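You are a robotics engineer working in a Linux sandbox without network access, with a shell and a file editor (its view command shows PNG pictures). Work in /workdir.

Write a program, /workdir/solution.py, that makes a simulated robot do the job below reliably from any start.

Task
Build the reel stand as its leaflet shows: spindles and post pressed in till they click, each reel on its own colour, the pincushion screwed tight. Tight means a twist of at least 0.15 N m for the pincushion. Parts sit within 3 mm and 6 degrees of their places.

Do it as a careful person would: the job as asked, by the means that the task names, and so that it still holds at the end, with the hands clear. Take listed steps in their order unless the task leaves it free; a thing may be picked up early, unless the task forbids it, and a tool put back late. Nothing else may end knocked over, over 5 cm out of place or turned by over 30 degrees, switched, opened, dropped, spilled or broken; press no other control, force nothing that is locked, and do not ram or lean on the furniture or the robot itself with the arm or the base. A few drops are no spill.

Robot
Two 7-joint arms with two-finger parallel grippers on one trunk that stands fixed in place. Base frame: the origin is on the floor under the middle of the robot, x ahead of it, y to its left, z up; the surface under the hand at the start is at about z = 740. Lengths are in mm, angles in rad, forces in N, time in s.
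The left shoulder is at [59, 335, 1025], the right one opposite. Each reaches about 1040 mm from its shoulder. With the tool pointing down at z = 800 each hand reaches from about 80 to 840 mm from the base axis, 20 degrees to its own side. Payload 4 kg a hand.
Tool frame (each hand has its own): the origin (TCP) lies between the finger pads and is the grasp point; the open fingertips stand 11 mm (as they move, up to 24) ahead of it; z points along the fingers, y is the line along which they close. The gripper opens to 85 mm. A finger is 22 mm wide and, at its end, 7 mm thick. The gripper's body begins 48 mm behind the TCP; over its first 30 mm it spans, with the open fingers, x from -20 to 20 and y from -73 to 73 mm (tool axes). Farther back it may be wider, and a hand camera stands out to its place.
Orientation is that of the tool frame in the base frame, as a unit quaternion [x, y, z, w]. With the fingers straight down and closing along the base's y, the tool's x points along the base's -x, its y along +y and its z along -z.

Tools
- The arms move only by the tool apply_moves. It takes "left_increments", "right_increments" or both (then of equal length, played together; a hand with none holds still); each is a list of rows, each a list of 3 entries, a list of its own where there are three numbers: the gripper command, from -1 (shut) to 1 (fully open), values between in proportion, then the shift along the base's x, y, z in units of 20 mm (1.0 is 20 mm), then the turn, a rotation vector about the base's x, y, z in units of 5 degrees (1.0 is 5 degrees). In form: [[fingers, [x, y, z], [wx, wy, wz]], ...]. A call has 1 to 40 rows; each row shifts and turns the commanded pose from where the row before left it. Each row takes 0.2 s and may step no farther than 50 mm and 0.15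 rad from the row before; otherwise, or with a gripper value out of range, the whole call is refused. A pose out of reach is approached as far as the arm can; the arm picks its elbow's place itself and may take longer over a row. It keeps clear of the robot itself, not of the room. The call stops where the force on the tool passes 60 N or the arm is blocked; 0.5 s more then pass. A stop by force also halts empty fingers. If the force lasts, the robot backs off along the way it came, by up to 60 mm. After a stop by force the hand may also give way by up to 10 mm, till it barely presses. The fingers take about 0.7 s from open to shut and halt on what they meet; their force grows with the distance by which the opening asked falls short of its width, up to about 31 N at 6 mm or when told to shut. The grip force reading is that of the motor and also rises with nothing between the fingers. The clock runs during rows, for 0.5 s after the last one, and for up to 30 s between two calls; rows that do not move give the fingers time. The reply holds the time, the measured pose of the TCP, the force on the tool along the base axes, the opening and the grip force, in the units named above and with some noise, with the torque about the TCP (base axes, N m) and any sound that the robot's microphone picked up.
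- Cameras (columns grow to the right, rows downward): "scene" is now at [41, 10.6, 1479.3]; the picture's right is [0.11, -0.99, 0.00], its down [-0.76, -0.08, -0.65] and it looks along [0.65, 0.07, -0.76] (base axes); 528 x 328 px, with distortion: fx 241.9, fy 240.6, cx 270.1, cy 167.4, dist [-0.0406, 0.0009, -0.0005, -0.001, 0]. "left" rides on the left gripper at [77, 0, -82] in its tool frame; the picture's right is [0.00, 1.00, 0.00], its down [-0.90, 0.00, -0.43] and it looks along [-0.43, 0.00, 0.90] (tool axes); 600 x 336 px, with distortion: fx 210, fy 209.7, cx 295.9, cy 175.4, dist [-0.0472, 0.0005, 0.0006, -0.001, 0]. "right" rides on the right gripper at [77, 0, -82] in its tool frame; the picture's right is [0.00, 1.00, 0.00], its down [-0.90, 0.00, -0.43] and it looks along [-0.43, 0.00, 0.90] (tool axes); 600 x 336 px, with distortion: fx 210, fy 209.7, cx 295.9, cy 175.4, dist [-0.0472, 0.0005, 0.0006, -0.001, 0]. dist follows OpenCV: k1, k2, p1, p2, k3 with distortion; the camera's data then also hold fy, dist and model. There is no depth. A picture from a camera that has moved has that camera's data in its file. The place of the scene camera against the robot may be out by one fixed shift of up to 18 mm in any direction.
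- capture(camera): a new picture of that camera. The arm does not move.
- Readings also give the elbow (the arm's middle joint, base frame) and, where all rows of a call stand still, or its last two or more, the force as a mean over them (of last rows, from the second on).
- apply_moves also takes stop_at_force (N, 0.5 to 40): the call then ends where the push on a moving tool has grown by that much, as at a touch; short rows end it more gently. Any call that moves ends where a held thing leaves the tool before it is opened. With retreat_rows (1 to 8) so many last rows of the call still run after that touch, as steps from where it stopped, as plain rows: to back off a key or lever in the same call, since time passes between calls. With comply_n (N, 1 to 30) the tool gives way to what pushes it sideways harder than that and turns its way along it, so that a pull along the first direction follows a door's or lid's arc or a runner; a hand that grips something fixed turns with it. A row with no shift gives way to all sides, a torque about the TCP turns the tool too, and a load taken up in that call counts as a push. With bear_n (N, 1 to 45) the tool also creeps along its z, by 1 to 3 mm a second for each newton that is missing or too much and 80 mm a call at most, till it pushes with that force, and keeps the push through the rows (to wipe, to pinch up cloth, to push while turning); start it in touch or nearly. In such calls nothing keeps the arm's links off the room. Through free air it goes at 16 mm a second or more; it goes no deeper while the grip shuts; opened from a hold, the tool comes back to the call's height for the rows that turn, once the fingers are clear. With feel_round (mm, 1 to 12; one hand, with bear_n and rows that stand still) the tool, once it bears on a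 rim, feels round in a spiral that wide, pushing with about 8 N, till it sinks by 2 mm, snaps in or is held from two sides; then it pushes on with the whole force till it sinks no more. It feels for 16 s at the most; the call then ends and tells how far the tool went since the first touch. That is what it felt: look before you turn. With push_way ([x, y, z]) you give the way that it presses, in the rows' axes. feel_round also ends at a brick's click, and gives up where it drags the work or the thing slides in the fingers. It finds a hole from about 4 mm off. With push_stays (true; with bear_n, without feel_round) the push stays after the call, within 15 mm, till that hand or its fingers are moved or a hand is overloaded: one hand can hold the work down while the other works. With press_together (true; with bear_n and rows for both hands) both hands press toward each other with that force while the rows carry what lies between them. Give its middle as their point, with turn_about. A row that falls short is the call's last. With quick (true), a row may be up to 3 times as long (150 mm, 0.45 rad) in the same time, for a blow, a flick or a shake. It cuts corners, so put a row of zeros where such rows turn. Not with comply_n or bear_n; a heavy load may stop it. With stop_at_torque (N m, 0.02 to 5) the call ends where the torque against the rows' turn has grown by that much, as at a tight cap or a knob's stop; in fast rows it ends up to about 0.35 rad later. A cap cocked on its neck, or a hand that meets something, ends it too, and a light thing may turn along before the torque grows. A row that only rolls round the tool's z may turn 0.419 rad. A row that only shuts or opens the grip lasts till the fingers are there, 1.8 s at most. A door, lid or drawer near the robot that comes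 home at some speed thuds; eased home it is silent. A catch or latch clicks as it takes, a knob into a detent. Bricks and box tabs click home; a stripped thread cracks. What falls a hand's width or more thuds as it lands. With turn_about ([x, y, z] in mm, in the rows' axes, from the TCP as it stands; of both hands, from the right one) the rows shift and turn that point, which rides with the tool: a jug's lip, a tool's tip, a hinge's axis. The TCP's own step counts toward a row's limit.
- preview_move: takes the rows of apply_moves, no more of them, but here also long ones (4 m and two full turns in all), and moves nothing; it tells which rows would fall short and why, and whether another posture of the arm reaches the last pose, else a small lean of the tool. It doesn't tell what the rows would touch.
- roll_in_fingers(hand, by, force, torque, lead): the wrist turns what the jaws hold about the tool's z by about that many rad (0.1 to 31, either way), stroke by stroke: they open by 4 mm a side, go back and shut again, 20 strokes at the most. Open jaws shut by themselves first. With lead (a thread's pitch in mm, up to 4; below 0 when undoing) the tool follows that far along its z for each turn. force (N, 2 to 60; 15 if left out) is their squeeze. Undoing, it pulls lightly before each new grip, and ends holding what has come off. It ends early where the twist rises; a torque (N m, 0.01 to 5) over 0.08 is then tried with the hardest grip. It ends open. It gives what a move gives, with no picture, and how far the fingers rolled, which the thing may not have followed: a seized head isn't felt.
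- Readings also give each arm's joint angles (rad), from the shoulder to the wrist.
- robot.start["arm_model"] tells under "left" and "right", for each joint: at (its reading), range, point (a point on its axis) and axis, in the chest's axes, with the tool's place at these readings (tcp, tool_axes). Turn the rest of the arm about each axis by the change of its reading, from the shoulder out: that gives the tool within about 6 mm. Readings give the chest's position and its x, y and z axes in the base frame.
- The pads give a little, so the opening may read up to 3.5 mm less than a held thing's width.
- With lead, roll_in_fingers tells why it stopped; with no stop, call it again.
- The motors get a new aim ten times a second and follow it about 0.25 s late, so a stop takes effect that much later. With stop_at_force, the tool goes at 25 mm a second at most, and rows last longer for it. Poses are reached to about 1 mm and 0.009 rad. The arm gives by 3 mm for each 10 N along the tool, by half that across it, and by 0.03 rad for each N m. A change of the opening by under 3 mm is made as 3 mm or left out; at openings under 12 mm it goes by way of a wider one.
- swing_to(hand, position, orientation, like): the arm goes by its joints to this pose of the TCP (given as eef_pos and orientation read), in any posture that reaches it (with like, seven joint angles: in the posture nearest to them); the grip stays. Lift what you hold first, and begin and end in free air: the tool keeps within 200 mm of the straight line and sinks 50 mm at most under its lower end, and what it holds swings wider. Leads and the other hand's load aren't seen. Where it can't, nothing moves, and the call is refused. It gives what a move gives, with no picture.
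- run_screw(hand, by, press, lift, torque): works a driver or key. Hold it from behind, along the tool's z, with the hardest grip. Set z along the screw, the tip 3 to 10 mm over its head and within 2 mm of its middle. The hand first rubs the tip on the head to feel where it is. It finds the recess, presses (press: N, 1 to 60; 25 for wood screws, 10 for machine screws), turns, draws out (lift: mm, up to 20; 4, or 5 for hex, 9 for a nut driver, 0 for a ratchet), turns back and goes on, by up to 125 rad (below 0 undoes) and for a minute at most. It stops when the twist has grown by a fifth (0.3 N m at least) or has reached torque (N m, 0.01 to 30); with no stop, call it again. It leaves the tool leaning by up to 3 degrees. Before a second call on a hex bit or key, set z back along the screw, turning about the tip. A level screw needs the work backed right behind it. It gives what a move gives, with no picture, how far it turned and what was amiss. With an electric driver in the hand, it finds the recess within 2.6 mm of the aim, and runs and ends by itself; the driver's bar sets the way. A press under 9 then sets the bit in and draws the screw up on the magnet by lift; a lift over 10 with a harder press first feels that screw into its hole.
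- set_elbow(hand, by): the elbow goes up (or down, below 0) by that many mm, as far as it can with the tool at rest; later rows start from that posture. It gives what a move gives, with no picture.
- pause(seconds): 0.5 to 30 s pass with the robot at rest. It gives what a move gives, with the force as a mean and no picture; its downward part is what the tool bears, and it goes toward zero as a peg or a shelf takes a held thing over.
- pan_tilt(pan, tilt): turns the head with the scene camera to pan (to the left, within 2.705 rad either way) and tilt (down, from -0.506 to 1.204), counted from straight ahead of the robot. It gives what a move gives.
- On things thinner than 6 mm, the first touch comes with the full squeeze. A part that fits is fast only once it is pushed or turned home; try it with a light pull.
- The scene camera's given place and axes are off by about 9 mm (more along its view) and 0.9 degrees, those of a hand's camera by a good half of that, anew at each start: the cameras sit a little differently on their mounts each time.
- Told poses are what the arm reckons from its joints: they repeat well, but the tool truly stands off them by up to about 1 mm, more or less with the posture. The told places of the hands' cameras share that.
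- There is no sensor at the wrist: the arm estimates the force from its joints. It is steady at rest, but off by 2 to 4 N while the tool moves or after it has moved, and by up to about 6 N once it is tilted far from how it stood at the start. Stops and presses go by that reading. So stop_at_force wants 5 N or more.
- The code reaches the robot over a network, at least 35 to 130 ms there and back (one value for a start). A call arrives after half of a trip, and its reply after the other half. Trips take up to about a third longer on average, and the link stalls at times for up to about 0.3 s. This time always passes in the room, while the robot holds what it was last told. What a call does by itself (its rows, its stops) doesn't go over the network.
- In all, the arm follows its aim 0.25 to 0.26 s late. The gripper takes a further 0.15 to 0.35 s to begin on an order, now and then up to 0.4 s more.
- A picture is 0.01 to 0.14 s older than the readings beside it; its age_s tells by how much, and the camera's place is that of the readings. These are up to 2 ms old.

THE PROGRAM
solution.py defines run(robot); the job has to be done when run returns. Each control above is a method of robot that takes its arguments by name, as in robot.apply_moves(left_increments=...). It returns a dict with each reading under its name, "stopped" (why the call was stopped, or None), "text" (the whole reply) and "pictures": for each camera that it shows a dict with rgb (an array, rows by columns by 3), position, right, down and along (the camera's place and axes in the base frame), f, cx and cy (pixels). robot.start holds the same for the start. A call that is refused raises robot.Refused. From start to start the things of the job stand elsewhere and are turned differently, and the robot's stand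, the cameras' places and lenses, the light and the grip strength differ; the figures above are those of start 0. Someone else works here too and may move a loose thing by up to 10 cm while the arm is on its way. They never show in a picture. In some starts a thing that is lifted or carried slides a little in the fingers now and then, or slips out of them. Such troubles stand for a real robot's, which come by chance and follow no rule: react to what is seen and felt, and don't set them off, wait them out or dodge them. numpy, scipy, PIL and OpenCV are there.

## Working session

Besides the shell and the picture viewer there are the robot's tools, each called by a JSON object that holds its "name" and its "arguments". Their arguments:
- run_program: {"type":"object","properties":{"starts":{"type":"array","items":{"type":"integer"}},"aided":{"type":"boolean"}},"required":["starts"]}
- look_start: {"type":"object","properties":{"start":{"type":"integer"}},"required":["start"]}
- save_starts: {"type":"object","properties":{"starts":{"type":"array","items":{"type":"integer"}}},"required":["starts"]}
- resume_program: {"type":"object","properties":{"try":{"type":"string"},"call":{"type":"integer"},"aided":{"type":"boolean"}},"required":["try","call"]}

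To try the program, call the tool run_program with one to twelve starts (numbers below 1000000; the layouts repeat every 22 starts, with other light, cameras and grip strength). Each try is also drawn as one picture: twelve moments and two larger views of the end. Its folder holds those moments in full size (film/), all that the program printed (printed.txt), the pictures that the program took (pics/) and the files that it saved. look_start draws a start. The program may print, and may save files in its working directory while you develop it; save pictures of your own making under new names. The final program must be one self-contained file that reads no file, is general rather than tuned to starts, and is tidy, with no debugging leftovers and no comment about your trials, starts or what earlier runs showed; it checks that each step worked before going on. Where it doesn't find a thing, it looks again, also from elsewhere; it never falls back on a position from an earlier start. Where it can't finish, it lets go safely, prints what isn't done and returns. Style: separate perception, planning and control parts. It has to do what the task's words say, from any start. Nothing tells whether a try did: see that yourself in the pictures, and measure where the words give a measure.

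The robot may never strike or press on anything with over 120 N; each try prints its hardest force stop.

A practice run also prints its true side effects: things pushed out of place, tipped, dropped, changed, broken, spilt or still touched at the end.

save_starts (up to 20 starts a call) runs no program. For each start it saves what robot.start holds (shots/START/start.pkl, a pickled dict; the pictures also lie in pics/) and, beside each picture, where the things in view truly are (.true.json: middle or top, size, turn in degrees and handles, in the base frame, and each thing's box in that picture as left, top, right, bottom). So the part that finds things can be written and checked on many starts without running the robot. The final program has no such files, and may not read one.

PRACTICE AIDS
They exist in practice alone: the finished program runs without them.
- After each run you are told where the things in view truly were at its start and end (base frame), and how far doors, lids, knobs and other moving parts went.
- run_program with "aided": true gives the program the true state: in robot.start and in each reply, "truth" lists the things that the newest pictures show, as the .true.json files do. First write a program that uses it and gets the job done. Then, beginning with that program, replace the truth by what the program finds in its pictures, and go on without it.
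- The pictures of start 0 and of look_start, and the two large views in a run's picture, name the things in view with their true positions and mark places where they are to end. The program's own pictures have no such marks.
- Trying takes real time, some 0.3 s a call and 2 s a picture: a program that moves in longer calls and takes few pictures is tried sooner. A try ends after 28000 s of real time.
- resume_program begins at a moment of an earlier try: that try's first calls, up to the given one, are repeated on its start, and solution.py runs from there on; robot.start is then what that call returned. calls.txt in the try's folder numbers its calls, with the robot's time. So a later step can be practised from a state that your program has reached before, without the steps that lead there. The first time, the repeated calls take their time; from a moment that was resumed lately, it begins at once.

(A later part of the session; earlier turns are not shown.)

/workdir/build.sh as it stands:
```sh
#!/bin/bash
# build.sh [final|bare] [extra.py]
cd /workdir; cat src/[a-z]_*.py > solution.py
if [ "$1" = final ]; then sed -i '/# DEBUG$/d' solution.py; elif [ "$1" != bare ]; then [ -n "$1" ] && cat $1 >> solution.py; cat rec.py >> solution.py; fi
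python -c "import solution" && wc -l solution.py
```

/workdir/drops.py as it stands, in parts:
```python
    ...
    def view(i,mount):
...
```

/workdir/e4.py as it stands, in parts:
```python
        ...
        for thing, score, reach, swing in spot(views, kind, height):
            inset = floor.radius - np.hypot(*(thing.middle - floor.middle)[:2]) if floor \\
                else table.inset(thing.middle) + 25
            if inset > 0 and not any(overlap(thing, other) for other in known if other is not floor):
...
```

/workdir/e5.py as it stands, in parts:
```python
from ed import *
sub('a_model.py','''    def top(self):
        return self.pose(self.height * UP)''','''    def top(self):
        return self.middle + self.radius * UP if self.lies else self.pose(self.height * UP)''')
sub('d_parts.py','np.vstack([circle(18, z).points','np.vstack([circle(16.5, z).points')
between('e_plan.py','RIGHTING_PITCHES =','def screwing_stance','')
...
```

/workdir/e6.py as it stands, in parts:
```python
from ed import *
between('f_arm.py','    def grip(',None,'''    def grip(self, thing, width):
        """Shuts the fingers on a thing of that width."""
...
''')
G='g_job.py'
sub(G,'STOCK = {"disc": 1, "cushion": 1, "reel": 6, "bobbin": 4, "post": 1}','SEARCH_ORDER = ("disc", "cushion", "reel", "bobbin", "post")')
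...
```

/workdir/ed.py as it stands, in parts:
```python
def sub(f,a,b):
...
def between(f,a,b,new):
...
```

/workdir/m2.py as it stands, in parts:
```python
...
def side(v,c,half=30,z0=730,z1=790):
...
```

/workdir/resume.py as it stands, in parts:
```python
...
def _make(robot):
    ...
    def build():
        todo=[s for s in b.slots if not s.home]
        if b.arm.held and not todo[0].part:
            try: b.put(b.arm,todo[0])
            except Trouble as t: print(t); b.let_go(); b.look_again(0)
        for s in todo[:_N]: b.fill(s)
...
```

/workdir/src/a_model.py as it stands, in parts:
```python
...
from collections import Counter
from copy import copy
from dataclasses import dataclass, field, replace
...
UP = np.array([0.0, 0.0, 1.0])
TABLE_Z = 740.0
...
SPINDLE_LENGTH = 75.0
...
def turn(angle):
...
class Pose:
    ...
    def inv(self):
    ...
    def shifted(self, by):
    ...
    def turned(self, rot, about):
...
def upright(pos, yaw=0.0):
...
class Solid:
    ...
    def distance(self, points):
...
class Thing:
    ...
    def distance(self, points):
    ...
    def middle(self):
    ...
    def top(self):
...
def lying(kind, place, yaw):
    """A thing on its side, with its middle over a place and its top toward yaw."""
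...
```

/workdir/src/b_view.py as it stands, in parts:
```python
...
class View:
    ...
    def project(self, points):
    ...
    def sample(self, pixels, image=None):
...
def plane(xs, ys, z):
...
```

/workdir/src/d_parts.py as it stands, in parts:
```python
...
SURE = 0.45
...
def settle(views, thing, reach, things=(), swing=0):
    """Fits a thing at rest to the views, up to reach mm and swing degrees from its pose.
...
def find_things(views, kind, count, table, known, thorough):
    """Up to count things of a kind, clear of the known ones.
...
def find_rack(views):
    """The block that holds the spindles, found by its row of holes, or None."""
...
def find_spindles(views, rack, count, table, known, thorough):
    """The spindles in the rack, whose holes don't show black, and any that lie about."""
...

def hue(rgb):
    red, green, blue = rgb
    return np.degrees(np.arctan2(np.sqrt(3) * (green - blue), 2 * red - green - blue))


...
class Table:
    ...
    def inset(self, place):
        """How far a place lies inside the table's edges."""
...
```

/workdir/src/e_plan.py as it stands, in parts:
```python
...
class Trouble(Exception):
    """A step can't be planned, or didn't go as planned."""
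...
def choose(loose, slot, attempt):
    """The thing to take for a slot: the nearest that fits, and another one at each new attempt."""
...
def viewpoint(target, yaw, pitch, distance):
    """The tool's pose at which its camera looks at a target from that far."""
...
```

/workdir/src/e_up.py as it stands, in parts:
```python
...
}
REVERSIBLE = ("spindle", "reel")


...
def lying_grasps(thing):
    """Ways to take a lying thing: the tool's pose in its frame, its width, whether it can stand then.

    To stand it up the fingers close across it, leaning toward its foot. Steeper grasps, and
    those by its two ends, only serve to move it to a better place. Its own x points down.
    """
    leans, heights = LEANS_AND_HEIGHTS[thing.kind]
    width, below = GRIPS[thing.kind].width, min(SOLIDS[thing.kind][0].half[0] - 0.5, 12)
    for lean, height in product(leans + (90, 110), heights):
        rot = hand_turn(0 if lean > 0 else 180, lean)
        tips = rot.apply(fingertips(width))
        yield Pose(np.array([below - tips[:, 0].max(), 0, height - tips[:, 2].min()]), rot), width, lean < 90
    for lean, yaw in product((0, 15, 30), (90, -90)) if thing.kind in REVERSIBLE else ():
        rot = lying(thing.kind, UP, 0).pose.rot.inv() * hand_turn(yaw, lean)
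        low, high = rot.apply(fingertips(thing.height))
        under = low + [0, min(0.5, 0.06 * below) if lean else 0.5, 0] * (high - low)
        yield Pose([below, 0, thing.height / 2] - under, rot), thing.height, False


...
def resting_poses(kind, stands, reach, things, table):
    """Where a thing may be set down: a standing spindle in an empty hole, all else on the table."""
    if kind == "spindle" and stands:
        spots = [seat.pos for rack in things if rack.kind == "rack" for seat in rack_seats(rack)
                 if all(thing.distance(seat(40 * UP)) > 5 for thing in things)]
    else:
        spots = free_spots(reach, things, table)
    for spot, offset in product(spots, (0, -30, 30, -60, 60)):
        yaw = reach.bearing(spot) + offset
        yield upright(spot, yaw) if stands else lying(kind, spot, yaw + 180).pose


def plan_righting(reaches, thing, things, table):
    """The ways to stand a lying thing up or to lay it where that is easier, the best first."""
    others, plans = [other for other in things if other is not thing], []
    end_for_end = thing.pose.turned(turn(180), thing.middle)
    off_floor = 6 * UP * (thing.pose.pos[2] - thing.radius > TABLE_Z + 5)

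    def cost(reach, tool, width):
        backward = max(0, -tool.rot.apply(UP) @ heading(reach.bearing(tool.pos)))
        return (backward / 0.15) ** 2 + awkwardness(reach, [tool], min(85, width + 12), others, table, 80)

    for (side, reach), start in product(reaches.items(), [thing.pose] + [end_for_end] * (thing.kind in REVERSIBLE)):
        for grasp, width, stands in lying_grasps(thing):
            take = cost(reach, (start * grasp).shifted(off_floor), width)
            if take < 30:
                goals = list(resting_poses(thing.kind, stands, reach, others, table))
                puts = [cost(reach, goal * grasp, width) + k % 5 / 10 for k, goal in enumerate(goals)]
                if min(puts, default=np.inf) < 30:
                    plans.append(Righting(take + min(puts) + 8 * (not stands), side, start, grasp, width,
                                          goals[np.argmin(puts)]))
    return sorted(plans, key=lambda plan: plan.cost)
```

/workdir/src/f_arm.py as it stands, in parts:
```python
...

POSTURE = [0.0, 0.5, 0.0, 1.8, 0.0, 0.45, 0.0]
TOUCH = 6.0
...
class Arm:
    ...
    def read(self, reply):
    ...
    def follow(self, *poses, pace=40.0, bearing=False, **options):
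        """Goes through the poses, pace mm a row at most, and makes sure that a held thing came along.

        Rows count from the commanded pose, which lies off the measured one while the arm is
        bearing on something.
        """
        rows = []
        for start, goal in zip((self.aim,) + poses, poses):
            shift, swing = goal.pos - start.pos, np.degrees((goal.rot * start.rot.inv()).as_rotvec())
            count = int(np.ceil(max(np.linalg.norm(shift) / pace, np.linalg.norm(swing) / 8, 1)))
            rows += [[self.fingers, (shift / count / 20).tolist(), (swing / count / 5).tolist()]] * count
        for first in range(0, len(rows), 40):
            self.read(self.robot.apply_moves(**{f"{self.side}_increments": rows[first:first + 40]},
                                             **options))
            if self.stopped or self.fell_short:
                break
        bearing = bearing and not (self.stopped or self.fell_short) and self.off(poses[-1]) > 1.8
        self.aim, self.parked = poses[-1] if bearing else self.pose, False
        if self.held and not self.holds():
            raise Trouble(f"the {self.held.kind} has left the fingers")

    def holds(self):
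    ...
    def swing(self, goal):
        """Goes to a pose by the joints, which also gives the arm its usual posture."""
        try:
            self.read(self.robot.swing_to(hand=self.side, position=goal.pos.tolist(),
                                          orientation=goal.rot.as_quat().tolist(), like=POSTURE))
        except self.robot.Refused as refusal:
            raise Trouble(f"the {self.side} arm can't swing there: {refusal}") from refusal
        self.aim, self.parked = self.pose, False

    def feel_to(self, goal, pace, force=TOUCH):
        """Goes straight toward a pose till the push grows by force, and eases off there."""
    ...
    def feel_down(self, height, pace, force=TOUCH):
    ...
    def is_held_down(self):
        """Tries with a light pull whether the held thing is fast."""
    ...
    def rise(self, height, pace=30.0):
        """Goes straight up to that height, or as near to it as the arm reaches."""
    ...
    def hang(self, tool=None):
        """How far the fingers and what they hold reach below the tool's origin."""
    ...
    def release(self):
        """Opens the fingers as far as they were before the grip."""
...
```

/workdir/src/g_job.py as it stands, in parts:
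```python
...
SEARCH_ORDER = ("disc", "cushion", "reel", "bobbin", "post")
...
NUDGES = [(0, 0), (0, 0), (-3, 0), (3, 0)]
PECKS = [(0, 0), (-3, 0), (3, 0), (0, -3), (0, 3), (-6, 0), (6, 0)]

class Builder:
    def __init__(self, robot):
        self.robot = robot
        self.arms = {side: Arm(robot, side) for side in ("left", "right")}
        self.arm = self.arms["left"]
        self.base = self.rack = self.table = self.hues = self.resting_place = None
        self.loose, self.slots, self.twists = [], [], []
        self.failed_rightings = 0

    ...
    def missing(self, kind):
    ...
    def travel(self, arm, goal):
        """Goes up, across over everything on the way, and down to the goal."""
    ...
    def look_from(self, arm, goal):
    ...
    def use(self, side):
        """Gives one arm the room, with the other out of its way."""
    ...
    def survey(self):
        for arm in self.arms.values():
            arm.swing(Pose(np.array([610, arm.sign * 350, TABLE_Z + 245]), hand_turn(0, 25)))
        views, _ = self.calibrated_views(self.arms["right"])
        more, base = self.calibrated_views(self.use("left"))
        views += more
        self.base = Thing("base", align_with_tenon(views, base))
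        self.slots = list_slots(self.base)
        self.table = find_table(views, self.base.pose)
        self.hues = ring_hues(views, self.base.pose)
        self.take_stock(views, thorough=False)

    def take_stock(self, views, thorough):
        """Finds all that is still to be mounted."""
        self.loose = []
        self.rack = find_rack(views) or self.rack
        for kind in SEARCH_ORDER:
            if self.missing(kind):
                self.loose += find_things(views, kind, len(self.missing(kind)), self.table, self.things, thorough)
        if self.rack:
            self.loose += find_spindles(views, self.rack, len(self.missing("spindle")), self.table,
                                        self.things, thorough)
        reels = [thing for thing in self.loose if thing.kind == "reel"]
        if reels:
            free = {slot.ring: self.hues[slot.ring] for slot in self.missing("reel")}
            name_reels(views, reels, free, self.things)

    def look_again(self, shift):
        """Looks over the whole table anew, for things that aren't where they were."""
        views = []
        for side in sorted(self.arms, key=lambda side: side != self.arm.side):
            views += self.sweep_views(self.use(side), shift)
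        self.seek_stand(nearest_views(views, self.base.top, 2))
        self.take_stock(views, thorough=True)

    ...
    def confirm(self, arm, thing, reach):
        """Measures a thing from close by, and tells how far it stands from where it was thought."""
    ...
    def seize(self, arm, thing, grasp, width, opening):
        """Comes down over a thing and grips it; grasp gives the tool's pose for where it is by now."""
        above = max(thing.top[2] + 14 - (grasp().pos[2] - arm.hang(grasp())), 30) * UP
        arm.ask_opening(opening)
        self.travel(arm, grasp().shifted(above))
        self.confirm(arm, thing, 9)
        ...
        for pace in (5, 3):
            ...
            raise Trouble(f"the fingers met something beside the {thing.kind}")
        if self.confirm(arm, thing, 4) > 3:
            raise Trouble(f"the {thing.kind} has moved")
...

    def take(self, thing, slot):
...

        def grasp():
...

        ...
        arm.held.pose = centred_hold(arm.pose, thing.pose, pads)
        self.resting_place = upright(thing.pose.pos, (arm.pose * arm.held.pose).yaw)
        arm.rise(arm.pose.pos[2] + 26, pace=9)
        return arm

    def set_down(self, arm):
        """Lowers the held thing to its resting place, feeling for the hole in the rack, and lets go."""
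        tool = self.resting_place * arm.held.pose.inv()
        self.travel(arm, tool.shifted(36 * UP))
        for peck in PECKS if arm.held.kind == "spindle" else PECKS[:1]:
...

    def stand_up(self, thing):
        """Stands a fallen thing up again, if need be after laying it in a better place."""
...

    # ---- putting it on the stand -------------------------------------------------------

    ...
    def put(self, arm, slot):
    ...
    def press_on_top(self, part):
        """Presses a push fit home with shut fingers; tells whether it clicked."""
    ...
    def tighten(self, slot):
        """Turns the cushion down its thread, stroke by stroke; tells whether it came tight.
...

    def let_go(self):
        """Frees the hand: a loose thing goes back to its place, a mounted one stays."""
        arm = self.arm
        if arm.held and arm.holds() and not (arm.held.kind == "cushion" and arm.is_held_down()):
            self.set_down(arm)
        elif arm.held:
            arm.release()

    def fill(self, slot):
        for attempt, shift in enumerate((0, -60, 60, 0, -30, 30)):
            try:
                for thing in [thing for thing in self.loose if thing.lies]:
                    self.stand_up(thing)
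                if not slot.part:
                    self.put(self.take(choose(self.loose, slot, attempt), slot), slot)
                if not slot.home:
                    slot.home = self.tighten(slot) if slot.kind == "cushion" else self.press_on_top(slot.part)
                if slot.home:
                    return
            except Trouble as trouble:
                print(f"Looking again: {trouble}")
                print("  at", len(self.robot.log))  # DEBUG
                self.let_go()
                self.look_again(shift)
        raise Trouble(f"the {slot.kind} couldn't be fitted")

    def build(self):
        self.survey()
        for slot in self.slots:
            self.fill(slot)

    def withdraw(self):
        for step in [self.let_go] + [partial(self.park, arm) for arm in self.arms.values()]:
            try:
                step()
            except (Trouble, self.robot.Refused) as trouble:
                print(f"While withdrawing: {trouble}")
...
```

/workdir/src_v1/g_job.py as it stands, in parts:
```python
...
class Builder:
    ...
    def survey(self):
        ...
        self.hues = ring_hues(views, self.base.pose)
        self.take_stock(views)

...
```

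```bash
cd /workdir && python - <<'E'
from ed import *
sub('e_up.py','''REVERSIBLE = ("spindle", "reel")
''','')
sub('e_up.py','''if thing.kind in REVERSIBLE else ():''','''if thing.kind in ("spindle", "reel") else ():''')
sub('e_up.py','''[end_for_end] * (thing.kind in REVERSIBLE)):''','''[end_for_end] * (thing.kind == "reel")):''')
sub('d_parts.py','''def hue(rgb):''','''def dome_first(views, spindle, carried):
    """The pose of a lying spindle with its domed end as its top.

    The sheen fades sooner at the dome than at the flat foot. In doubt it has toppled the way it
    was carried.
    """
    along = np.arange(SPINDLE_LENGTH - 7, SPINDLE_LENGTH + 6, 0.25)
    strip = plane(np.arange(-3, 3.1, 0.5), along, 0)[..., [2, 0, 1]]

    def fading(view, pose):
        _, green, blue = np.diff(view.sample(view.project(pose(strip))).mean(0), axis=0).T
        outline, sheen = (np.average(along[1:], weights=np.maximum(step, 1e-6) ** 3) for step in (blue, -green))
        return outline - sheen

    pose, other = spindle.pose, spindle.pose.turned(turn(180), spindle.middle)
    lead = np.median([fading(view, pose) - fading(view, other) for view in views])
    print("lead", round(lead, 2), round(pose.rot.apply(UP) @ carried / np.linalg.norm(carried), 2))  # DEBUG
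    return pose if lead + 0.2 * pose.rot.apply(UP) @ carried / np.linalg.norm(carried) > 0 else other


def hue(rgb):''')
sub('f_arm.py','''        try:
            self.read(self.robot.swing_to(hand=self.side, position=goal.pos.tolist(),
                                          orientation=goal.rot.as_quat().tolist(), like=POSTURE))
        except self.robot.Refused as refusal:
            raise Trouble(f"the {self.side} arm can't swing there: {refusal}") from refusal
        self.aim, self.parked = self.pose, False
''','''        for roll in (0.0, 2.8, -2.8):
            with suppress(self.robot.Refused):
                self.read(self.robot.swing_to(hand=self.side, position=goal.pos.tolist(),
                                              orientation=goal.rot.as_quat().tolist(), like=POSTURE + [roll]))
                self.aim, self.parked = self.pose, False
                return
        raise Trouble(f"the {self.side} arm finds no way to swing")
''')
sub('f_arm.py','POSTURE = [0.0, 0.5, 0.0, 1.8, 0.0, 0.45, 0.0]','POSTURE = [0.0, 0.5, 0.0, 1.8, 0.0, 0.45]')
sub('a_model.py','from copy import copy','from contextlib import suppress\nfrom copy import copy')
E
cat > x5.py <<'E'

def _go(b):
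    robot=b.robot; b.survey(); rng=np.random.default_rng(int(b.base.pose.pos[0]*10))
    real=b.things; n=0
    while n<14:
        kind=['spindle','reel','post','cushion'][n%4]
        t=lying(kind,np.array([rng.uniform(540,810),rng.uniform(-350,350),TABLE_Z]),rng.uniform(0,360))
        if min(o.distance(t.pose(np.outer(np.linspace(0,t.height,6),UP))).min() for o in real)<t.radius+3: continue
        few=[o for o in real if not(o.kind==kind and o is [q for q in real if q.kind==kind][0])]
        plans=plan_righting(b.reaches,t,few,b.table); n+=1
        if not plans: print(kind,'no plan'); continue
        p=plans[0]; i0=len(robot.log); out=''
        try:
            arm=b.use(p.side)
            for g in(p.start*p.grasp,p.goal*p.grasp):
                b.travel(arm,g.shifted(max(0,TABLE_Z+150+arm.hang(g)-g.pos[2])*UP))
                sh=g.pos-arm.pose.pos
                r=robot.preview_move(**{arm.side+'_increments':[[arm.fingers,(sh/20/4).tolist(),[0,0,0]]]*4})
                out+=' | '+r['text'][:60].replace('\n',' ')
        except Trouble as e: out+=' TROUBLE '+str(e)
        print(i0,kind,t.middle.round()[:2],p.side[0],round(p.cost),'lean',round(180-(p.goal*p.grasp).tilt),'camlow' if (p.goal*p.grasp).rot.as_matrix()[2,0]<-0.1 else '','refused',sum('refused' in e[2] for e in robot.log[i0:]),out)
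Builder.build=_go
E
./build.sh x5.py
```

```text
1974 solution.py
```

{"name": "run_program", "arguments": {"starts": [1,2]}}

```text
start 1: the program ran to its end; ended at 325 s after 142 calls; force stops 0; side effects: none; picture: runs/030_start1/film.png
truly, at the start (base frame, mm): reel stand base middle [700.0, 0.0, 758.0], turned -90.0 degrees; red cotton reel middle [659.0, 289.0, 763.0], turned 42.0 degrees; orange cotton reel middle [757.0, 171.0, 763.0], turned 98.0 degrees; yellow cotton reel middle [572.0, 290.0, 763.0], turned -67.0 degrees; green cotton reel middle [556.0, 76.0, 763.0], turned -171.0 degrees; blue cotton reel middle [727.0, 267.0, 763.0], turned -147.0 degrees; purple cotton reel middle [589.0, 212.0, 763.0], turned -155.0 degrees; bobbin disc middle [618.0, -287.0, 752.0], turned 83.0 degrees; bobbin middle [692.0, -382.0, 746.0], turned 41.0 degrees; bobbin middle [659.0, -168.0, 746.0], turned 75.0 degrees; bobbin middle [763.0, -205.0, 746.0], turned -56.0 degrees; bobbin middle [552.0, -134.0, 746.0], turned 122.0 degrees; spindle middle [595.0, 391.0, 783.0], turned -88.0 degrees; spindle middle [635.0, 392.0, 783.0], turned -88.0 degrees; spindle middle [675.0, 393.0, 783.0], turned -88.0 degrees; spindle middle [715.0, 394.0, 783.0], turned -88.0 degrees
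truly, at the end (base frame, mm): reel stand base middle [700.0, 0.0, 758.0], turned -90.0 degrees; red cotton reel middle [659.0, 289.0, 763.0], turned 42.0 degrees; orange cotton reel middle [757.0, 171.0, 763.0], turned 98.0 degrees; yellow cotton reel middle [572.0, 290.0, 763.0], turned -67.0 degrees; green cotton reel middle [556.0, 76.0, 763.0], turned -171.0 degrees; blue cotton reel middle [727.0, 267.0, 763.0], turned -147.0 degrees; purple cotton reel middle [589.0, 212.0, 763.0], turned -155.0 degrees; bobbin disc middle [618.0, -287.0, 752.0], turned 83.0 degrees; bobbin middle [692.0, -382.0, 746.0], turned 41.0 degrees; bobbin middle [659.0, -168.0, 746.0], turned 75.0 degrees; bobbin middle [763.0, -205.0, 746.0], turned -56.0 degrees; bobbin middle [552.0, -134.0, 746.0], turned 122.0 degrees; spindle middle [595.0, 391.0, 783.0], turned -88.0 degrees; spindle middle [635.0, 392.0, 783.0], turned -88.0 degrees; spindle middle [675.0, 393.0, 783.0], turned -88.0 degrees; spindle middle [715.0, 394.0, 783.0], turned -88.0 degrees
29 spindle [667. 229.] l 8 lean 0  refused 0  | every row is in reach | every row is in reach
33 reel [ 761. -240.] r 8 lean 15  refused 0  | every row is in reach | every row is in reach
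44 post [ 573. -103.] l 0 lean 62  refused 0  | every row is in reach | every row is in reach
57 cushion [ 797. -262.] r 10 lean 20  refused 0  | every row is in reach | every row is in reach
67 spindle [709. 173.] l 1 lean 66  refused 0  | every row is in reach | every row is in reach
reel no plan
79 post [795. 274.] l 31 lean 20  refused 0  | every row is in reach | every row is in reach
cushion no plan
86 spindle [ 550. -336.] l 2 lean 38 camlow refused 0  | every row is in reach | every row is in reach
95 reel [739. 336.] l 8 lean 0  refused 0  | every row is in reach | every row is in reach
102 post [647. 186.] l 0 lean 62  refused 0  | every row is in reach | every row is in reach
113 cushion [802. 228.] l 10 lean 20  refused 0  | every row is in reach | every row is in reach
120 spindle [ 750. -176.] r 8 lean 15  refused 0  | every row is in reach | every row is in reach
128 reel [552. -57.] l 0 lean 36 camlow refused 0  | every row is in reach | every row is in reach

start 2: the program ran to its end; ended at 381 s after 166 calls; force stops 0; side effects: none; picture: runs/030_start2/film.png
truly, at the start (base frame, mm): reel stand base middle [704.0, -73.0, 758.0], turned 94.0 degrees; red cotton reel middle [755.0, 160.0, 763.0], turned -174.0 degrees; orange cotton reel middle [586.0, 85.0, 763.0], turned -59.0 degrees; yellow cotton reel middle [686.0, 125.0, 763.0], turned -143.0 degrees; green cotton reel middle [549.0, -13.0, 763.0], turned 75.0 degrees; blue cotton reel middle [582.0, 163.0, 763.0], turned -117.0 degrees; purple cotton reel middle [793.0, 78.0, 763.0], turned 3.0 degrees; bobbin disc middle [592.0, -278.0, 752.0], turned -97.0 degrees; bobbin middle [562.0, -388.0, 746.0], turned 145.0 degrees; bobbin middle [736.0, -247.0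, 746.0], turned -102.0 degrees; bobbin middle [787.0, -391.0, 746.0], turned 44.0 degrees; bobbin middle [808.0, -266.0, 746.0], turned -175.0 degrees; spindle middle [557.0, 278.0, 783.0], turned -97.0 degrees; spindle middle [596.0, 272.0, 783.0], turned -97.0 degrees; spindle middle [636.0, 267.0, 783.0], turned -97.0 degrees; spindle middle [676.0, 262.0, 783.0], turned -97.0 degrees
truly, at the end (base frame, mm): reel stand base middle [704.0, -73.0, 758.0], turned 94.0 degrees; red cotton reel middle [755.0, 160.0, 763.0], turned -174.0 degrees; orange cotton reel middle [586.0, 85.0, 763.0], turned -59.0 degrees; yellow cotton reel middle [686.0, 125.0, 763.0], turned -143.0 degrees; green cotton reel middle [549.0, -13.0, 763.0], turned 75.0 degrees; blue cotton reel middle [582.0, 163.0, 763.0], turned -117.0 degrees; purple cotton reel middle [793.0, 78.0, 763.0], turned 3.0 degrees; bobbin disc middle [592.0, -278.0, 752.0], turned -97.0 degrees; bobbin middle [562.0, -388.0, 746.0], turned 145.0 degrees; bobbin middle [736.0, -247.0, 746.0], turned -102.0 degrees; bobbin middle [787.0, -391.0, 746.0], turned 44.0 degrees; bobbin middle [808.0, -266.0, 746.0], turned -175.0 degrees; spindle middle [557.0, 278.0, 783.0], turned -97.0 degrees; spindle middle [596.0, 272.0, 783.0], turned -97.0 degrees; spindle middle [636.0, 267.0, 783.0], turned -97.0 degrees; spindle middle [676.0, 262.0, 783.0], turned -97.0 degrees
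26 spindle [543.  27.] l 8 lean 15  refused 0  | every row is in reach | every row is in reach
36 reel [ 786. -335.] r 0 lean 66  refused 0  | every row is in reach | every row is in reach
48 post [659. 329.] l 3 lean 72  refused 0  | every row is in reach | every row is in reach
61 cushion [ 785. -311.] r 0 lean 60  refused 0  | every row is in reach | every row is in reach
75 spindle [693. 337.] l 8 lean 0  refused 0  | every row is in reach | every row is in reach
85 reel [ 630. -205.] l 8 lean 30  refused 0  | every row is in reach | every row is in reach
90 post [799. 323.] l 0 lean 36 camlow refused 0  | every row is in reach | every row is in reach
101 cushion [757. 349.] l 0 lean 60  refused 0  | every row is in reach | every row is in reach
111 spindle [792.  18.] r 22 lean 30  refused 0  | every row is in reach | every row is in reach
119 reel [650.  71.] r 0 lean 66  refused 0  | every row is in reach | every row is in reach
129 post [ 610. -178.] r 0 lean 72  refused 0  | every row is in reach | every row is in reach
139 cushion [ 684. -246.] r 0 lean 60  refused 0  | every row is in reach | every row is in reach
150 spindle [588. 215.] l 8 lean 0  refused 0  | every row is in reach | every row is in reach
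reel no plan
```

```bash
cd /workdir && python - <<'E'
from ed import *
sub('e_up.py','(0, -30, 30, -60, 60)):','(-20, 20, -45, 45, -70, 70)):')
sub('e_up.py','k % 5 / 10','k % 6 / 10')
sub('d_parts.py','''            inset = floor.radius - np.hypot(*(thing.middle - floor.middle)[:2]) if floor \\
                else table.inset(thing.middle) + 25''','''            inset = floor.radius - np.hypot(*(thing.middle - floor.middle)[:2]) if floor \\
                else table.inset(thing.middle) + (0 if thing.lies else 25)''')
sub('g_job.py','self.base = self.rack = self.table = self.hues = self.resting_place = None','self.base = self.rack = self.table = self.hues = self.origin = None')
sub('g_job.py','self.take_stock(views, thorough=False)','self.take_stock(views)')
between('g_job.py','    def take_stock(','        reels = [thing for','''    def take_stock(self, views, lost=None):
        """Finds all that is still to be mounted, with a thorough search for the lost kind."""
        self.loose = []
        self.rack = find_rack(views) or self.rack
        for kind in SEARCH_ORDER:
            if self.missing(kind):
                self.loose += find_things(views, kind, len(self.missing(kind)), self.table, self.things, kind == lost)
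        if self.rack:
            self.loose += find_spindles(views, self.rack, len(self.missing("spindle")), self.table,
                                        self.things, lost == "spindle")
''')
sub('g_job.py','def look_again(self, shift):','def look_again(self, kind, shift):')
sub('g_job.py','self.take_stock(views, thorough=True)','self.take_stock(views, kind)')
sub('g_job.py','''        if self.confirm(arm, thing, 4) > 3:''','''        if not thing.lies and self.confirm(arm, thing, 4) > 3:''')
sub('g_job.py','self.resting_place = upright(thing.pose.pos','self.origin = upright(thing.pose.pos')
sub('g_job.py','''    def set_down(self, arm):
        """Lowers the held thing to its resting place, feeling for the hole in the rack, and lets go."""
        tool = self.resting_place * arm.held.pose.inv()
''','''    def set_down(self, arm, place):
        """Lowers the held thing to a place, feeling for the hole in the rack, and lets go."""
        tool = place * arm.held.pose.inv()
''')
between('g_job.py','    def stand_up(','    # ---- putting it on','''    def inspect(self, thing):
        """Measures a fallen thing from close by; tells whether it is really there."""
        arm = self.use("left" if thing.middle[1] > 0 else "right")
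        bearing = arm.reach.bearing(thing.middle)
        views = [self.look_from(arm, viewpoint(thing.middle, bearing + yaw, 25, 150)) for yaw in (-30, 0, 30)]
        thing.pose, met = settle(views, thing, 12, self.things, 10)
        print(len(self.robot.log), "inspect", thing.kind, thing.middle.round(), round(met, 2))  # DEBUG
        if thing.kind == "spindle":
            thing.pose = dome_first(views, thing, self.base.pose.pos - self.rack.pose.pos)
        return met > SURE

    def stand_up(self, thing):
        """Stands a fallen thing up again, if need be after laying it in a better place."""
        if not self.inspect(thing):
            self.loose.remove(thing)
            return
        for _ in range(2):
            plans = plan_righting(self.reaches, thing, self.things, self.table) if thing.lies else []
            if not plans:
                return
            plan = plans[self.failed_rightings % len(plans)]
            print(len(self.robot.log), "right", thing.kind, thing.middle.round(), plan.side, round(plan.cost, 1), "lean", round((plan.start * plan.grasp).tilt - 180), plan.width, "to", plan.goal.pos.round(), round(plan.goal.tilt))  # DEBUG
            arm, hold, thing.pose = self.use(plan.side), plan.grasp.inv(), plan.start
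            self.failed_rightings += 1
            self.seize(arm, thing, lambda: thing.pose * plan.grasp, plan.width, plan.opening)
            arm.held.pose = hold.shifted((arm.held.middle - replace(thing, pose=hold).middle) * [1, 0, 1])
            self.origin, thing.pose = arm.pose * arm.held.pose, plan.goal
            arm.rise(arm.pose.pos[2] + 26, pace=9)
            self.set_down(arm, plan.goal)
            self.loose.append(thing)
            self.failed_rightings = 0

''')
between('g_job.py','    def let_go(','    def build(','''    def let_go(self):
        """Frees the hand: a loose thing goes back to its place or else straight down, a mounted one stays."""
        arm = self.arm
        with suppress(Trouble):
            if arm.held and arm.holds() and not (arm.held.kind == "cushion" and arm.is_held_down()):
                try:
                    self.set_down(arm, self.origin)
                except Trouble:
                    if arm.held and arm.holds():
                        arm.feel_down(TABLE_Z, 4)
        if arm.held:
            arm.release()

    def fill(self, slot):
        lost = False
        for attempt, shift in enumerate(SHIFTS):
            try:
                if lost:
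                    self.let_go()
                    self.look_again(slot.kind, shift)
                    lost = False
                for thing in [thing for thing in self.loose if thing.lies]:
                    self.stand_up(thing)
                if not slot.part:
                    self.put(self.take(choose(self.loose, slot, attempt), slot), slot)
                if not slot.home:
                    slot.home = self.tighten(slot) if slot.kind == "cushion" else self.press_on_top(slot.part)
                if slot.home:
                    return
            except Trouble as trouble:
                print(f"Looking again: {trouble}")
                print("  at", len(self.robot.log))  # DEBUG
                lost = True
        raise Trouble(f"the {slot.kind} couldn't be fitted")

''')
sub('g_job.py','PECKS = [','SHIFTS = (0, 0, -60, 60, 0, -30, 30)\nPECKS = [')
E
sed -i 's/b.look_again(0)/b.look_again(todo[0].kind,0)/' resume.py
./build.sh x3.py
```

```text
1999 solution.py
```

{"name": "run_program", "arguments": {"starts": [17,18]}}

```text
start 17: the program ran to its end; ended at 765 s after 444 calls; force stops 0; side effects: none; picture: runs/031_start17/film.png
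truly, at the start (base frame, mm): reel stand base middle [689.0, -23.0, 758.0], turned 172.0 degrees; red cotton reel middle [608.0, 175.0, 763.0], turned -52.0 degrees; orange cotton reel middle [778.0, 236.0, 763.0], turned 77.0 degrees; yellow cotton reel middle [530.0, 191.0, 763.0], turned 97.0 degrees; green cotton reel middle [743.0, 420.0, 763.0], turned -174.0 degrees; blue cotton reel middle [643.0, 289.0, 763.0], turned -9.0 degrees; purple cotton reel middle [708.0, 159.0, 763.0], turned -152.0 degrees; bobbin disc middle [567.0, -249.0, 752.0], turned 127.0 degrees; bobbin middle [803.0, -299.0, 746.0], turned 120.0 degrees; bobbin middle [724.0, -360.0, 746.0], turned 89.0 degrees; bobbin middle [688.0, -268.0, 746.0], turned 82.0 degrees; bobbin middle [748.0, -291.0, 746.0], turned -161.0 degrees; spindle middle [602.0, 362.0, 783.0], turned -89.0 degrees; spindle middle [642.0, 362.0, 783.0], turned -89.0 degrees; spindle middle [682.0, 363.0, 783.0], turned -89.0 degrees; spindle middle [722.0, 363.0, 783.0], turned -89.0 degrees
truly, at the end (base frame, mm): reel stand base middle [689.0, -23.0, 758.0], turned 172.0 degrees; red cotton reel middle [608.0, 175.0, 763.0], turned -52.0 degrees; orange cotton reel middle [778.0, 238.0, 763.0], turned 78.0 degrees; yellow cotton reel middle [530.0, 191.0, 763.0], turned 97.0 degrees; green cotton reel middle [743.0, 420.0, 763.0], turned -174.0 degrees; blue cotton reel middle [643.0, 289.0, 763.0], turned -9.0 degrees; purple cotton reel middle [708.0, 159.0, 763.0], turned -152.0 degrees; bobbin disc middle [567.0, -249.0, 752.0], turned 127.0 degrees; bobbin middle [803.0, -299.0, 746.0], turned 120.0 degrees; bobbin middle [724.0, -360.0, 746.0], turned 89.0 degrees; bobbin middle [688.0, -268.0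, 746.0], turned 82.0 degrees; bobbin middle [748.0, -291.0, 746.0], turned -161.0 degrees; spindle middle [737.0, 39.0, 786.0], turned -93.0 degrees; spindle middle [641.0, 364.0, 783.0], turned 57.0 degrees; spindle middle [767.0, -33.0, 786.0], turned -119.0 degrees; spindle middle [719.0, -95.0, 786.0], turned -125.0 degrees
Looking again: STAGED DROP spindle
  at 38
63 inspect spindle [808. 198. 744.] 0.75
lead 0.94 -0.55
95 inspect spindle [808. 198. 744.] 0.68
lead -0.13 -0.55
95 right spindle [808. 198. 744.] left 31.7 lean -20 8 to [695. 192. 744.] 90
109 set down spindle (0, 0) 0.3
111 right spindle [688. 229. 744.] left 0.2 lean -15 8 to [601. 363. 746.] 0
129 set down spindle (0, 0) -1.2
Looking again: STAGED DROP spindle
  at 162
188 inspect spindle [710. -77. 765.] 0.52
lead 0.21 -1.0
188 right spindle [710. -77. 765.] left 0.6 lean -24 8 to [641. 364. 746.] 0
207 set down spindle (0, 0) -1.9
Looking again: the spindle isn't where it was
  at 233
Looking again: the spindle isn't where it was
  at 275
Looking again: the spindle isn't where it was
  at 318
Looking again: the spindle isn't where it was
  at 338
Looking again: the spindle isn't where it was
  at 356
Looking again: the spindle isn't where it was
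  at 377
Looking again: the spindle isn't where it was
  at 400
Looking again: the spindle isn't where it was
  at 421
Looking again: the spindle isn't where it was
  at 443
Stopped: the spindle couldn't be fitted. Not done: 1 x spindle, 6 x reel, 1 x post, 1 x disc, 4 x bobbin, 1 x cushion

start 18: the program ran to its end; ended at 1118 s after 609 calls; force stops 0; side effects: rs reel yellow on the floor; picture: runs/031_start18/film.png
truly, at the start (base frame, mm): reel stand base middle [627.0, -54.0, 758.0], turned 91.0 degrees; red cotton reel middle [697.0, 138.0, 763.0], turned 133.0 degrees; orange cotton reel middle [553.0, 135.0, 763.0], turned 83.0 degrees; yellow cotton reel middle [554.0, 280.0, 763.0], turned 92.0 degrees; green cotton reel middle [788.0, 138.0, 763.0], turned -36.0 degrees; blue cotton reel middle [754.0, 220.0, 763.0], turned 0.0 degrees; purple cotton reel middle [729.0, 297.0, 763.0], turned -72.0 degrees; bobbin disc middle [655.0, -246.0, 752.0], turned -111.0 degrees; bobbin middle [704.0, -376.0, 746.0], turned -56.0 degrees; bobbin middle [559.0, -400.0, 746.0], turned -59.0 degrees; bobbin middle [606.0, -360.0, 746.0], turned -108.0 degrees; spindle middle [556.0, 373.0, 783.0], turned -86.0 degrees; spindle middle [596.0, 376.0, 783.0], turned -86.0 degrees; spindle middle [636.0, 379.0, 783.0], turned -86.0 degrees; spindle middle [676.0, 381.0, 783.0], turned -86.0 degrees; spindle middle [716.0, 384.0, 783.0], turned -86.0 degrees
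truly, at the end (base frame, mm): reel stand base middle [626.0, -55.0, 758.0], turned 91.0 degrees; red cotton reel middle [628.0, -133.0, 785.0], turned 22.0 degrees; orange cotton reel middle [695.0, -92.0, 785.0], turned 71.0 degrees; yellow cotton reel middle [365.0, -245.0, 23.0], turned -50.0 degrees; green cotton reel middle [810.0, 135.0, 763.0], turned -23.0 degrees; blue cotton reel middle [626.0, 23.0, 785.0], turned -20.0 degrees; purple cotton reel middle [693.0, -15.0, 785.0], turned -99.0 degrees; bobbin disc middle [655.0, -246.0, 752.0], turned -111.0 degrees; bobbin middle [704.0, -376.0, 746.0], turned -56.0 degrees; bobbin middle [773.0, -373.0, 746.0], turned 103.0 degrees; bobbin middle [559.0, -400.0, 746.0], turned -59.0 degrees; bobbin middle [606.0, -360.0, 746.0], turned -108.0 degrees; spindle middle [693.0, -15.0, 786.0], turned -14.0 degrees; spindle middle [694.0, -93.0, 786.0], turned -145.0 degrees; spindle middle [625.0, 23.0, 786.0], turned -11.0 degrees; spindle middle [628.0, -133.0, 786.0], turned -130.0 degrees
Looking again: STAGED DROP spindle
  at 36
61 inspect spindle [593. 214. 744.] 0.51
lead -0.42 -0.97
61 right spindle [593. 214. 744.] right 0.4 lean -24 8 to [555. 374. 746.] 0
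80 set down spindle (0, 0) -1.6
Looking again: STAGED DROP spindle
  at 134
159 inspect spindle [626. 128. 744.] 0.55
lead -0.3 -1.0
159 right spindle [626. 128. 744.] right 0.0 lean -15 8 to [555. 374. 746.] 0
180 set down spindle (0, 0) -1.5
Looking again: STAGED DROP reel
  at 270
Looking again: no reel stands in sight
  at 287
Looking again: no reel stands in sight
  at 304
Looking again: no reel stands in sight
  at 320
Looking again: no reel stands in sight
  at 336
Looking again: the reel isn't where it was
  at 394
Looking again: STAGED DROP reel
  at 423
448 inspect reel [730. 161. 758.] 0.76
448 right reel [730. 161. 758.] left 0.0 lean -24 36 to [613. 229. 740.] 0
465 set down reel (0, 0) -0.7
Looking again: no reel stands in sight
  at 510
Looking again: no reel stands in sight
  at 527
Looking again: no reel stands in sight
  at 544
Looking again: no reel stands in sight
  at 560
Looking again: no reel stands in sight
  at 576
Looking again: no reel stands in sight
  at 592
Looking again: no reel stands in sight
  at 608
Stopped: the reel couldn't be fitted. Not done: 2 x reel, 1 x post, 1 x disc, 4 x bobbin, 1 x cushion
```

```bash
cd /workdir && cat replay.py && python replay.py 031_start17 031_start18 2>&1 | tail -5; python lg.py 031_start17 160 240 | cut -c1-170
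```

```text
"""Replays a recorded try against the solution.py that was run (or the current one)."""
import importlib.util,cv2,sys,pickle
from lg import load
class End(BaseException): pass
class Fake:
    class Refused(Exception): pass
    def __init__(s,log,until=None):
        s.log=log; s.i=0; s.start=s.dec(log[0][2]); s.until=until or len(log)
    def dec(s,r):
        r=dict(r)
        if 'pictures' in r: r['pictures']={c:{**p,'rgb':cv2.imdecode(p['rgb'],1)} for c,p in r['pictures'].items()}
        return r
    def __getattr__(s,name):
        def call(**kw):
            s.i+=1
            if s.i>=s.until: raise End()
            n,k,r,w=s.log[s.i]
            if n!=name: print('MISMATCH',s.i,n,name); raise End()
            if 'refused' in r: raise s.Refused(r['refused'])
            return s.dec(r)
        return call
def module(d):
    sp=importlib.util.spec_from_file_location('sol',f'/workdir/runs/{d}/solution.py'); m=importlib.util.module_from_spec(sp); sys.modules['sol']=m; sp.loader.exec_module(m); return m
def states(d,quiet=True):
    """Replays, and gives for each capture: the view and a snapshot of the things."""
    import os,io,contextlib
    f=f'/workdir/runs/{d}/states.pkl'
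    if os.path.exists(f): return pickle.load(open(f,'rb'))
    m=module(d); fake=Fake(load(d)); out={}
    b=m.Builder(fake); look=m.Arm.look
    P=lambda p:(p.pos.copy(),p.rot.as_quat())
    T=lambda t:t and (t.kind,P(t.pose),t.ring)
    def spy(arm,*a,**k):
        v=look(arm,*a,**k)
        out[fake.i]=dict(side=arm.side,tool=P(arm.pose),opening=arm.opening,mount=arm.mount.copy(),held=T(arm.held),base=T(b.base),rack=T(b.rack),loose=[T(t) for t in b.loose],mounted=[T(t) for t in b.mounted],where=fake.log[fake.i][3],table=b.table and ((b.table.low,b.table.high,b.table.back) if hasattr(b.table,'low') else (b.table.outline[:,0].min(0),b.table.outline[:,0].max(0),b.table.back)),hues=b.hues)
        return v
    m.Arm.look=spy
    with contextlib.redirect_stdout(io.StringIO()):
        try: b.build()
        except End: pass
        except Exception as e: print('EXC',e,file=sys.stderr)
    last={s['side']:s['mount'] for s in out.values()}
    for s in out.values():
        if not s['mount'].any(): s['mount']=last[s['side']]
    if fake.i<len(fake.log)-1: print('replayed only',fake.i,len(fake.log))
    pickle.dump(out,open(f,'wb')); return out
if __name__=='__main__':
    for d in sys.argv[1:]: print(d,len(states(d)))
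EXC the reel couldn't be fitted
replayed only 442 445
031_start17 115
replayed only 607 610
031_start18 161
160 t289 l 12  p704.8,-84.5,945.4 y3 F-2.0,1.3,-0.8 w14.4  thud _short>put>start_on_seat>aim>travel>move>_dropping
161 t290 l 1  p704.3,-84.8,945.7 y3 F-1.7,1.1,-1.5 w0.0   _short>put>start_on_seat>aim>travel>move>_dropping
162 t291 l 1  p704.3,-84.8,945.7 y3 F-1.7,1.0,-1.5 w25.8   _short>let_go>release>set_opening>_dropping
163 t294 l 12  p609.7,349.8,985.8 y-0 F-1.9,0.3,0.4 w25.8   _short>look_again>sweep_views>look_from>travel>move>_dropping
164 capture left _short>look_again>sweep_views>look_from>look
165 t296 l 3  p710.1,320.1,983.6 y-0 F-1.9,2.6,0.9 w25.8   _short>look_again>sweep_views>look_from>travel>move>_dropping
166 t296 l 1  p709.8,319.9,986.6 y0 F-2.2,1.4,-0.4 w25.8   _short>look_again>sweep_views>look_from>travel>move>_dropping
167 capture left _short>look_again>sweep_views>look_from>look
168 t298 l 5  p639.9,161.0,984.5 y-15 F0.0,1.3,1.2 w25.8   _short>look_again>sweep_views>look_from>travel>move>_dropping
169 t299 l 1  p639.8,158.7,984.7 y-15 F-0.7,1.2,2.1 w25.8   _short>look_again>sweep_views>look_from>travel>move>_dropping
170 capture left _short>look_again>sweep_views>look_from>look
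171 t301 l 8  p539.8,441.0,990.7 y-0 F-1.7,0.2,-1.3 w25.8   _short>look_again>use>park>travel>move>_dropping
172 t302 l 1  p539.8,439.5,989.6 y-0 F-1.4,1.1,-0.6 w25.8   _short>look_again>use>park>travel>move>_dropping
173 t304 r 3  p608.8,-351.8,985.3 y-0 F1.0,0.2,-1.4 w85.1   _short>look_again>sweep_views>look_from>travel>move>_dropping
174 t306 r 1  p611.1,-349.0,985.3 y-0 F0.3,-0.6,-1.7 w85.1   _short>look_again>sweep_views>look_from>travel>move>_dropping
175 capture right _short>look_again>sweep_views>look_from>look
176 t307 r 3  p710.5,-319.3,984.9 y0 F-0.4,0.6,-0.4 w85.1   _short>look_again>sweep_views>look_from>travel>move>_dropping
177 capture right _short>look_again>sweep_views>look_from>look
178 t309 r 5  p639.0,-160.1,984.4 y15 F0.4,-0.1,-0.6 w85.1   _short>look_again>sweep_views>look_from>travel>move>_dropping
179 t309 r 1  p640.1,-159.8,985.4 y15 F0.3,0.7,0.0 w85.1   _short>look_again>sweep_views>look_from>travel>move>_dropping
180 capture right _short>look_again>sweep_views>look_from>look
181 t341 r 3  p665.3,-71.6,912.8 y-8 F-0.2,-0.3,-1.4 w85.1   _short>stand_up>inspect>look_from>travel>move>_dropping
182 t342 r 1  p663.5,-71.9,911.0 y-8 F1.6,-0.5,-0.9 w85.1   _short>stand_up>inspect>look_from>travel>move>_dropping
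183 capture right _short>stand_up>inspect>look_from>look
184 t343 r 4  p666.3,-95.9,911.0 y22 F-0.5,-0.9,-0.7 w85.1   _short>stand_up>inspect>look_from>travel>move>_dropping
185 capture right _short>stand_up>inspect>look_from>look
186 t345 r 4  p682.1,-116.1,912.0 y51 F-0.6,0.2,-0.5 w85.1   _short>stand_up>inspect>look_from>travel>move>_dropping
187 capture right _short>stand_up>inspect>look_from>look
188 t350 r 10  p540.6,-440.0,990.0 y0 F-0.3,1.1,-2.0 w85.1   _short>stand_up>use>park>travel>move>_dropping
189 t352 l 3  p563.5,334.2,986.1 y-0 F-2.3,0.1,0.2 w20.1   _short>stand_up>seize>travel>travel>move>_dropping
190 t356 l swing_to  p488.8,209.0,1002.2 y93 F0.0,-0.7,0.2 w20.1   _short>stand_up>seize>travel>swing
191 t358 l 9  p709.1,-53.7,910.8 y93 F-0.6,1.2,2.0 w20.1   _short>stand_up>seize>travel>move>_dropping
192 t360 l 4  p710.0,-52.5,818.8 y93 F-1.7,-0.3,1.0 w20.1   _short>stand_up>seize>travel>move>_dropping
193 capture left _short>stand_up>seize>confirm>look
194 t361 l 1  p706.1,-42.1,818.0 y93 F-2.1,0.8,0.2 w20.1   _short>stand_up>seize>move>_dropping
195 t362 l 6 [6.0] p708.6,-43.1,788.7 y93 F-2.1,3.0,5.3 w20.1   _short>stand_up>seize>feel_to>_dropping
196 t363 l 1  p707.1,-42.2,788.5 y93 F-1.2,0.5,2.1 w20.1   _short>stand_up>seize>move>_dropping
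197 t365 l 1  p706.4,-42.6,788.6 y93 F-2.9,0.2,3.0 w7.6   _short>stand_up>seize>grip>set_opening>_dropping
198 t366 l 3  p706.7,-42.1,813.5 y93 F-0.9,-1.0,-1.9 w7.6   _short>stand_up>rise>move>_dropping
199 t367 l 4  p706.5,-41.8,916.4 y93 F0.3,0.4,-0.2 w7.6   _short>stand_up>set_down>travel>travel>rise>move>_dropping
200 t370 l 9  p490.3,208.2,1002.7 y93 F-1.7,-0.3,-1.2 w7.6   _short>stand_up>set_down>travel>travel>move>_dropping
201 t379 l swing_to  p753.4,251.5,1158.9 y-17 F-2.3,1.9,-1.0 w7.6   _short>stand_up>set_down>travel>swing
202 t381 l 8  p617.7,370.8,906.8 y-17 F-2.4,2.2,-0.5 w7.6   _short>stand_up>set_down>travel>move>_dropping
203 t382 l 3  p618.7,371.4,843.4 y-17 F-2.1,1.2,1.0 w7.6   _short>stand_up>set_down>travel>move>_dropping
204 t383 l 1  p619.4,370.4,838.5 y-17 F-2.4,2.3,0.5 w7.6   _short>stand_up>set_down>move>_dropping
205 t384 l 1  p619.2,371.6,838.6 y-17 F-2.4,1.3,0.2 w7.6   _short>stand_up>set_down>move>_dropping
206 t388 l 17 [6.0] p618.8,371.3,806.2 y-17 F-2.8,2.4,-0.7 w7.6   _short>stand_up>set_down>feel_down>feel_to>_dropping
207 t389 l 1  p618.8,371.3,806.3 y-17 F-2.7,2.4,-0.3 w19.8   _short>stand_up>set_down>release>set_opening>_dropping
208 t391 l 6  p618.3,370.9,866.7 y-17 F-3.4,0.2,0.8 w19.8   _short>stand_up>set_down>rise>move>_dropping
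209 t393 l 9  p753.5,251.1,1159.1 y-17 F-2.8,1.9,0.0 w26.2   _short>take>seize>travel>travel>move>_dropping
210 t396 l swing_to  p613.1,340.5,1005.0 y2 F-0.8,0.3,0.0 w26.2   _short>take>seize>travel>swing
211 t398 l 5  p719.4,365.5,862.6 y3 F-1.5,1.7,1.3 w26.2   _short>take>seize>travel>move>_dropping
212 t399 l 1  p719.2,364.3,861.8 y2 F-1.2,1.4,1.9 w26.2   _short>take>seize>travel>move>_dropping
213 capture left _short>take>seize>confirm>look
214 t402 l 13 [6.0] p719.2,364.9,798.0 y3 F-3.1,2.0,0.5 w26.2   _short>take>seize>feel_to>_dropping
215 capture left _short>take>seize>confirm>look
216 t404 l 1  p719.0,364.9,797.8 y3 F-3.1,2.0,0.7 w8.0   _short>take>seize>grip>set_opening>_dropping
217 t405 l 3  p719.2,364.8,824.9 y3 F-1.1,0.5,-1.2 w8.0   _short>take>rise>move>_dropping
218 t406 l 4  p718.3,364.2,944.1 y3 F-1.1,-1.0,-1.2 w8.0   _short>put>start_on_seat>aim>travel>rise>move>_dropping
219 t409 l 12  p706.0,-83.9,945.3 y-33 F-1.2,2.2,-0.6 w8.0   _short>put>start_on_seat>aim>travel>move>_dropping
220 t411 l 5  p705.3,-85.0,843.5 y-33 F-1.8,2.1,0.8 w8.0   _short>put>start_on_seat>aim>travel>move>_dropping
221 capture left _short>put>start_on_seat>aim>look
222 t412 l 3  p716.3,-93.0,823.1 y-33 F-1.5,1.2,-1.1 w8.0   _short>put>start_on_seat>move>_dropping
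223 t416 l 15 [6.0] p716.2,-93.1,802.1 y-33 F-1.1,1.5,-0.4 w8.0   _short>put>start_on_seat>feel_to>_dropping
224 t419 l 9 [18] p716.5,-93.3,801.0 y-33 F-2.2,0.7,0.4 w8.0 STOP  _short>put>feel_down>feel_to>_dropping
225 t422 l 14 [30] p716.4,-93.3,799.7 y-33 F-3.2,1.4,1.2 w8.0 STOP snap _short>put>feel_down>feel_to>_dropping
226 t423 l 1  p715.7,-92.8,799.0 y-33 F-2.9,0.9,0.2 w26.2   _short>put>release>set_opening>_dropping
227 t425 l 6  p715.7,-93.3,885.7 y-33 F-1.8,2.6,1.0 w26.2   _short>put>rise>move>_dropping
228 capture left _short>put>sits>look
229 t427 l 1  p716.4,-93.4,911.6 y-33 F-2.1,0.1,-1.0 w26.2   _short>take>seize>travel>rise>move>_dropping
230 t430 l 12  p638.4,363.9,911.4 y3 F-0.8,1.8,-0.6 w26.2   _short>take>seize>travel>move>_dropping
231 t431 l 2  p639.4,364.0,861.8 y3 F-2.3,0.3,0.5 w26.2   _short>take>seize>travel>move>_dropping
232 capture left _short>take>seize>confirm>look
233 t432 l 1  p639.7,364.2,863.5 y3 F-1.5,1.7,0.0 w26.2   _short>look_again>sweep_views>look_from>travel>rise>move>_dropping
234 t433 l 4  p609.7,350.0,985.0 y0 F-3.3,0.5,-1.4 w26.2   _short>look_again>sweep_views>look_from>travel>move>_dropping
235 capture left _short>look_again>sweep_views>look_from>look
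236 t434 l 3  p710.1,320.4,984.1 y-0 F-2.2,-0.8,-1.0 w26.2   _short>look_again>sweep_views>look_from>travel>move>_dropping
237 capture left _short>look_again>sweep_views>look_from>look
238 t437 l 5  p640.9,160.8,986.3 y-15 F-3.5,-0.1,0.7 w26.2   _short>look_again>sweep_views>look_from>travel>move>_dropping
239 t438 l 1  p639.7,159.2,984.9 y-15 F-2.0,-1.1,1.2 w26.2   _short>look_again>sweep_views>look_from>travel>move>_dropping
```

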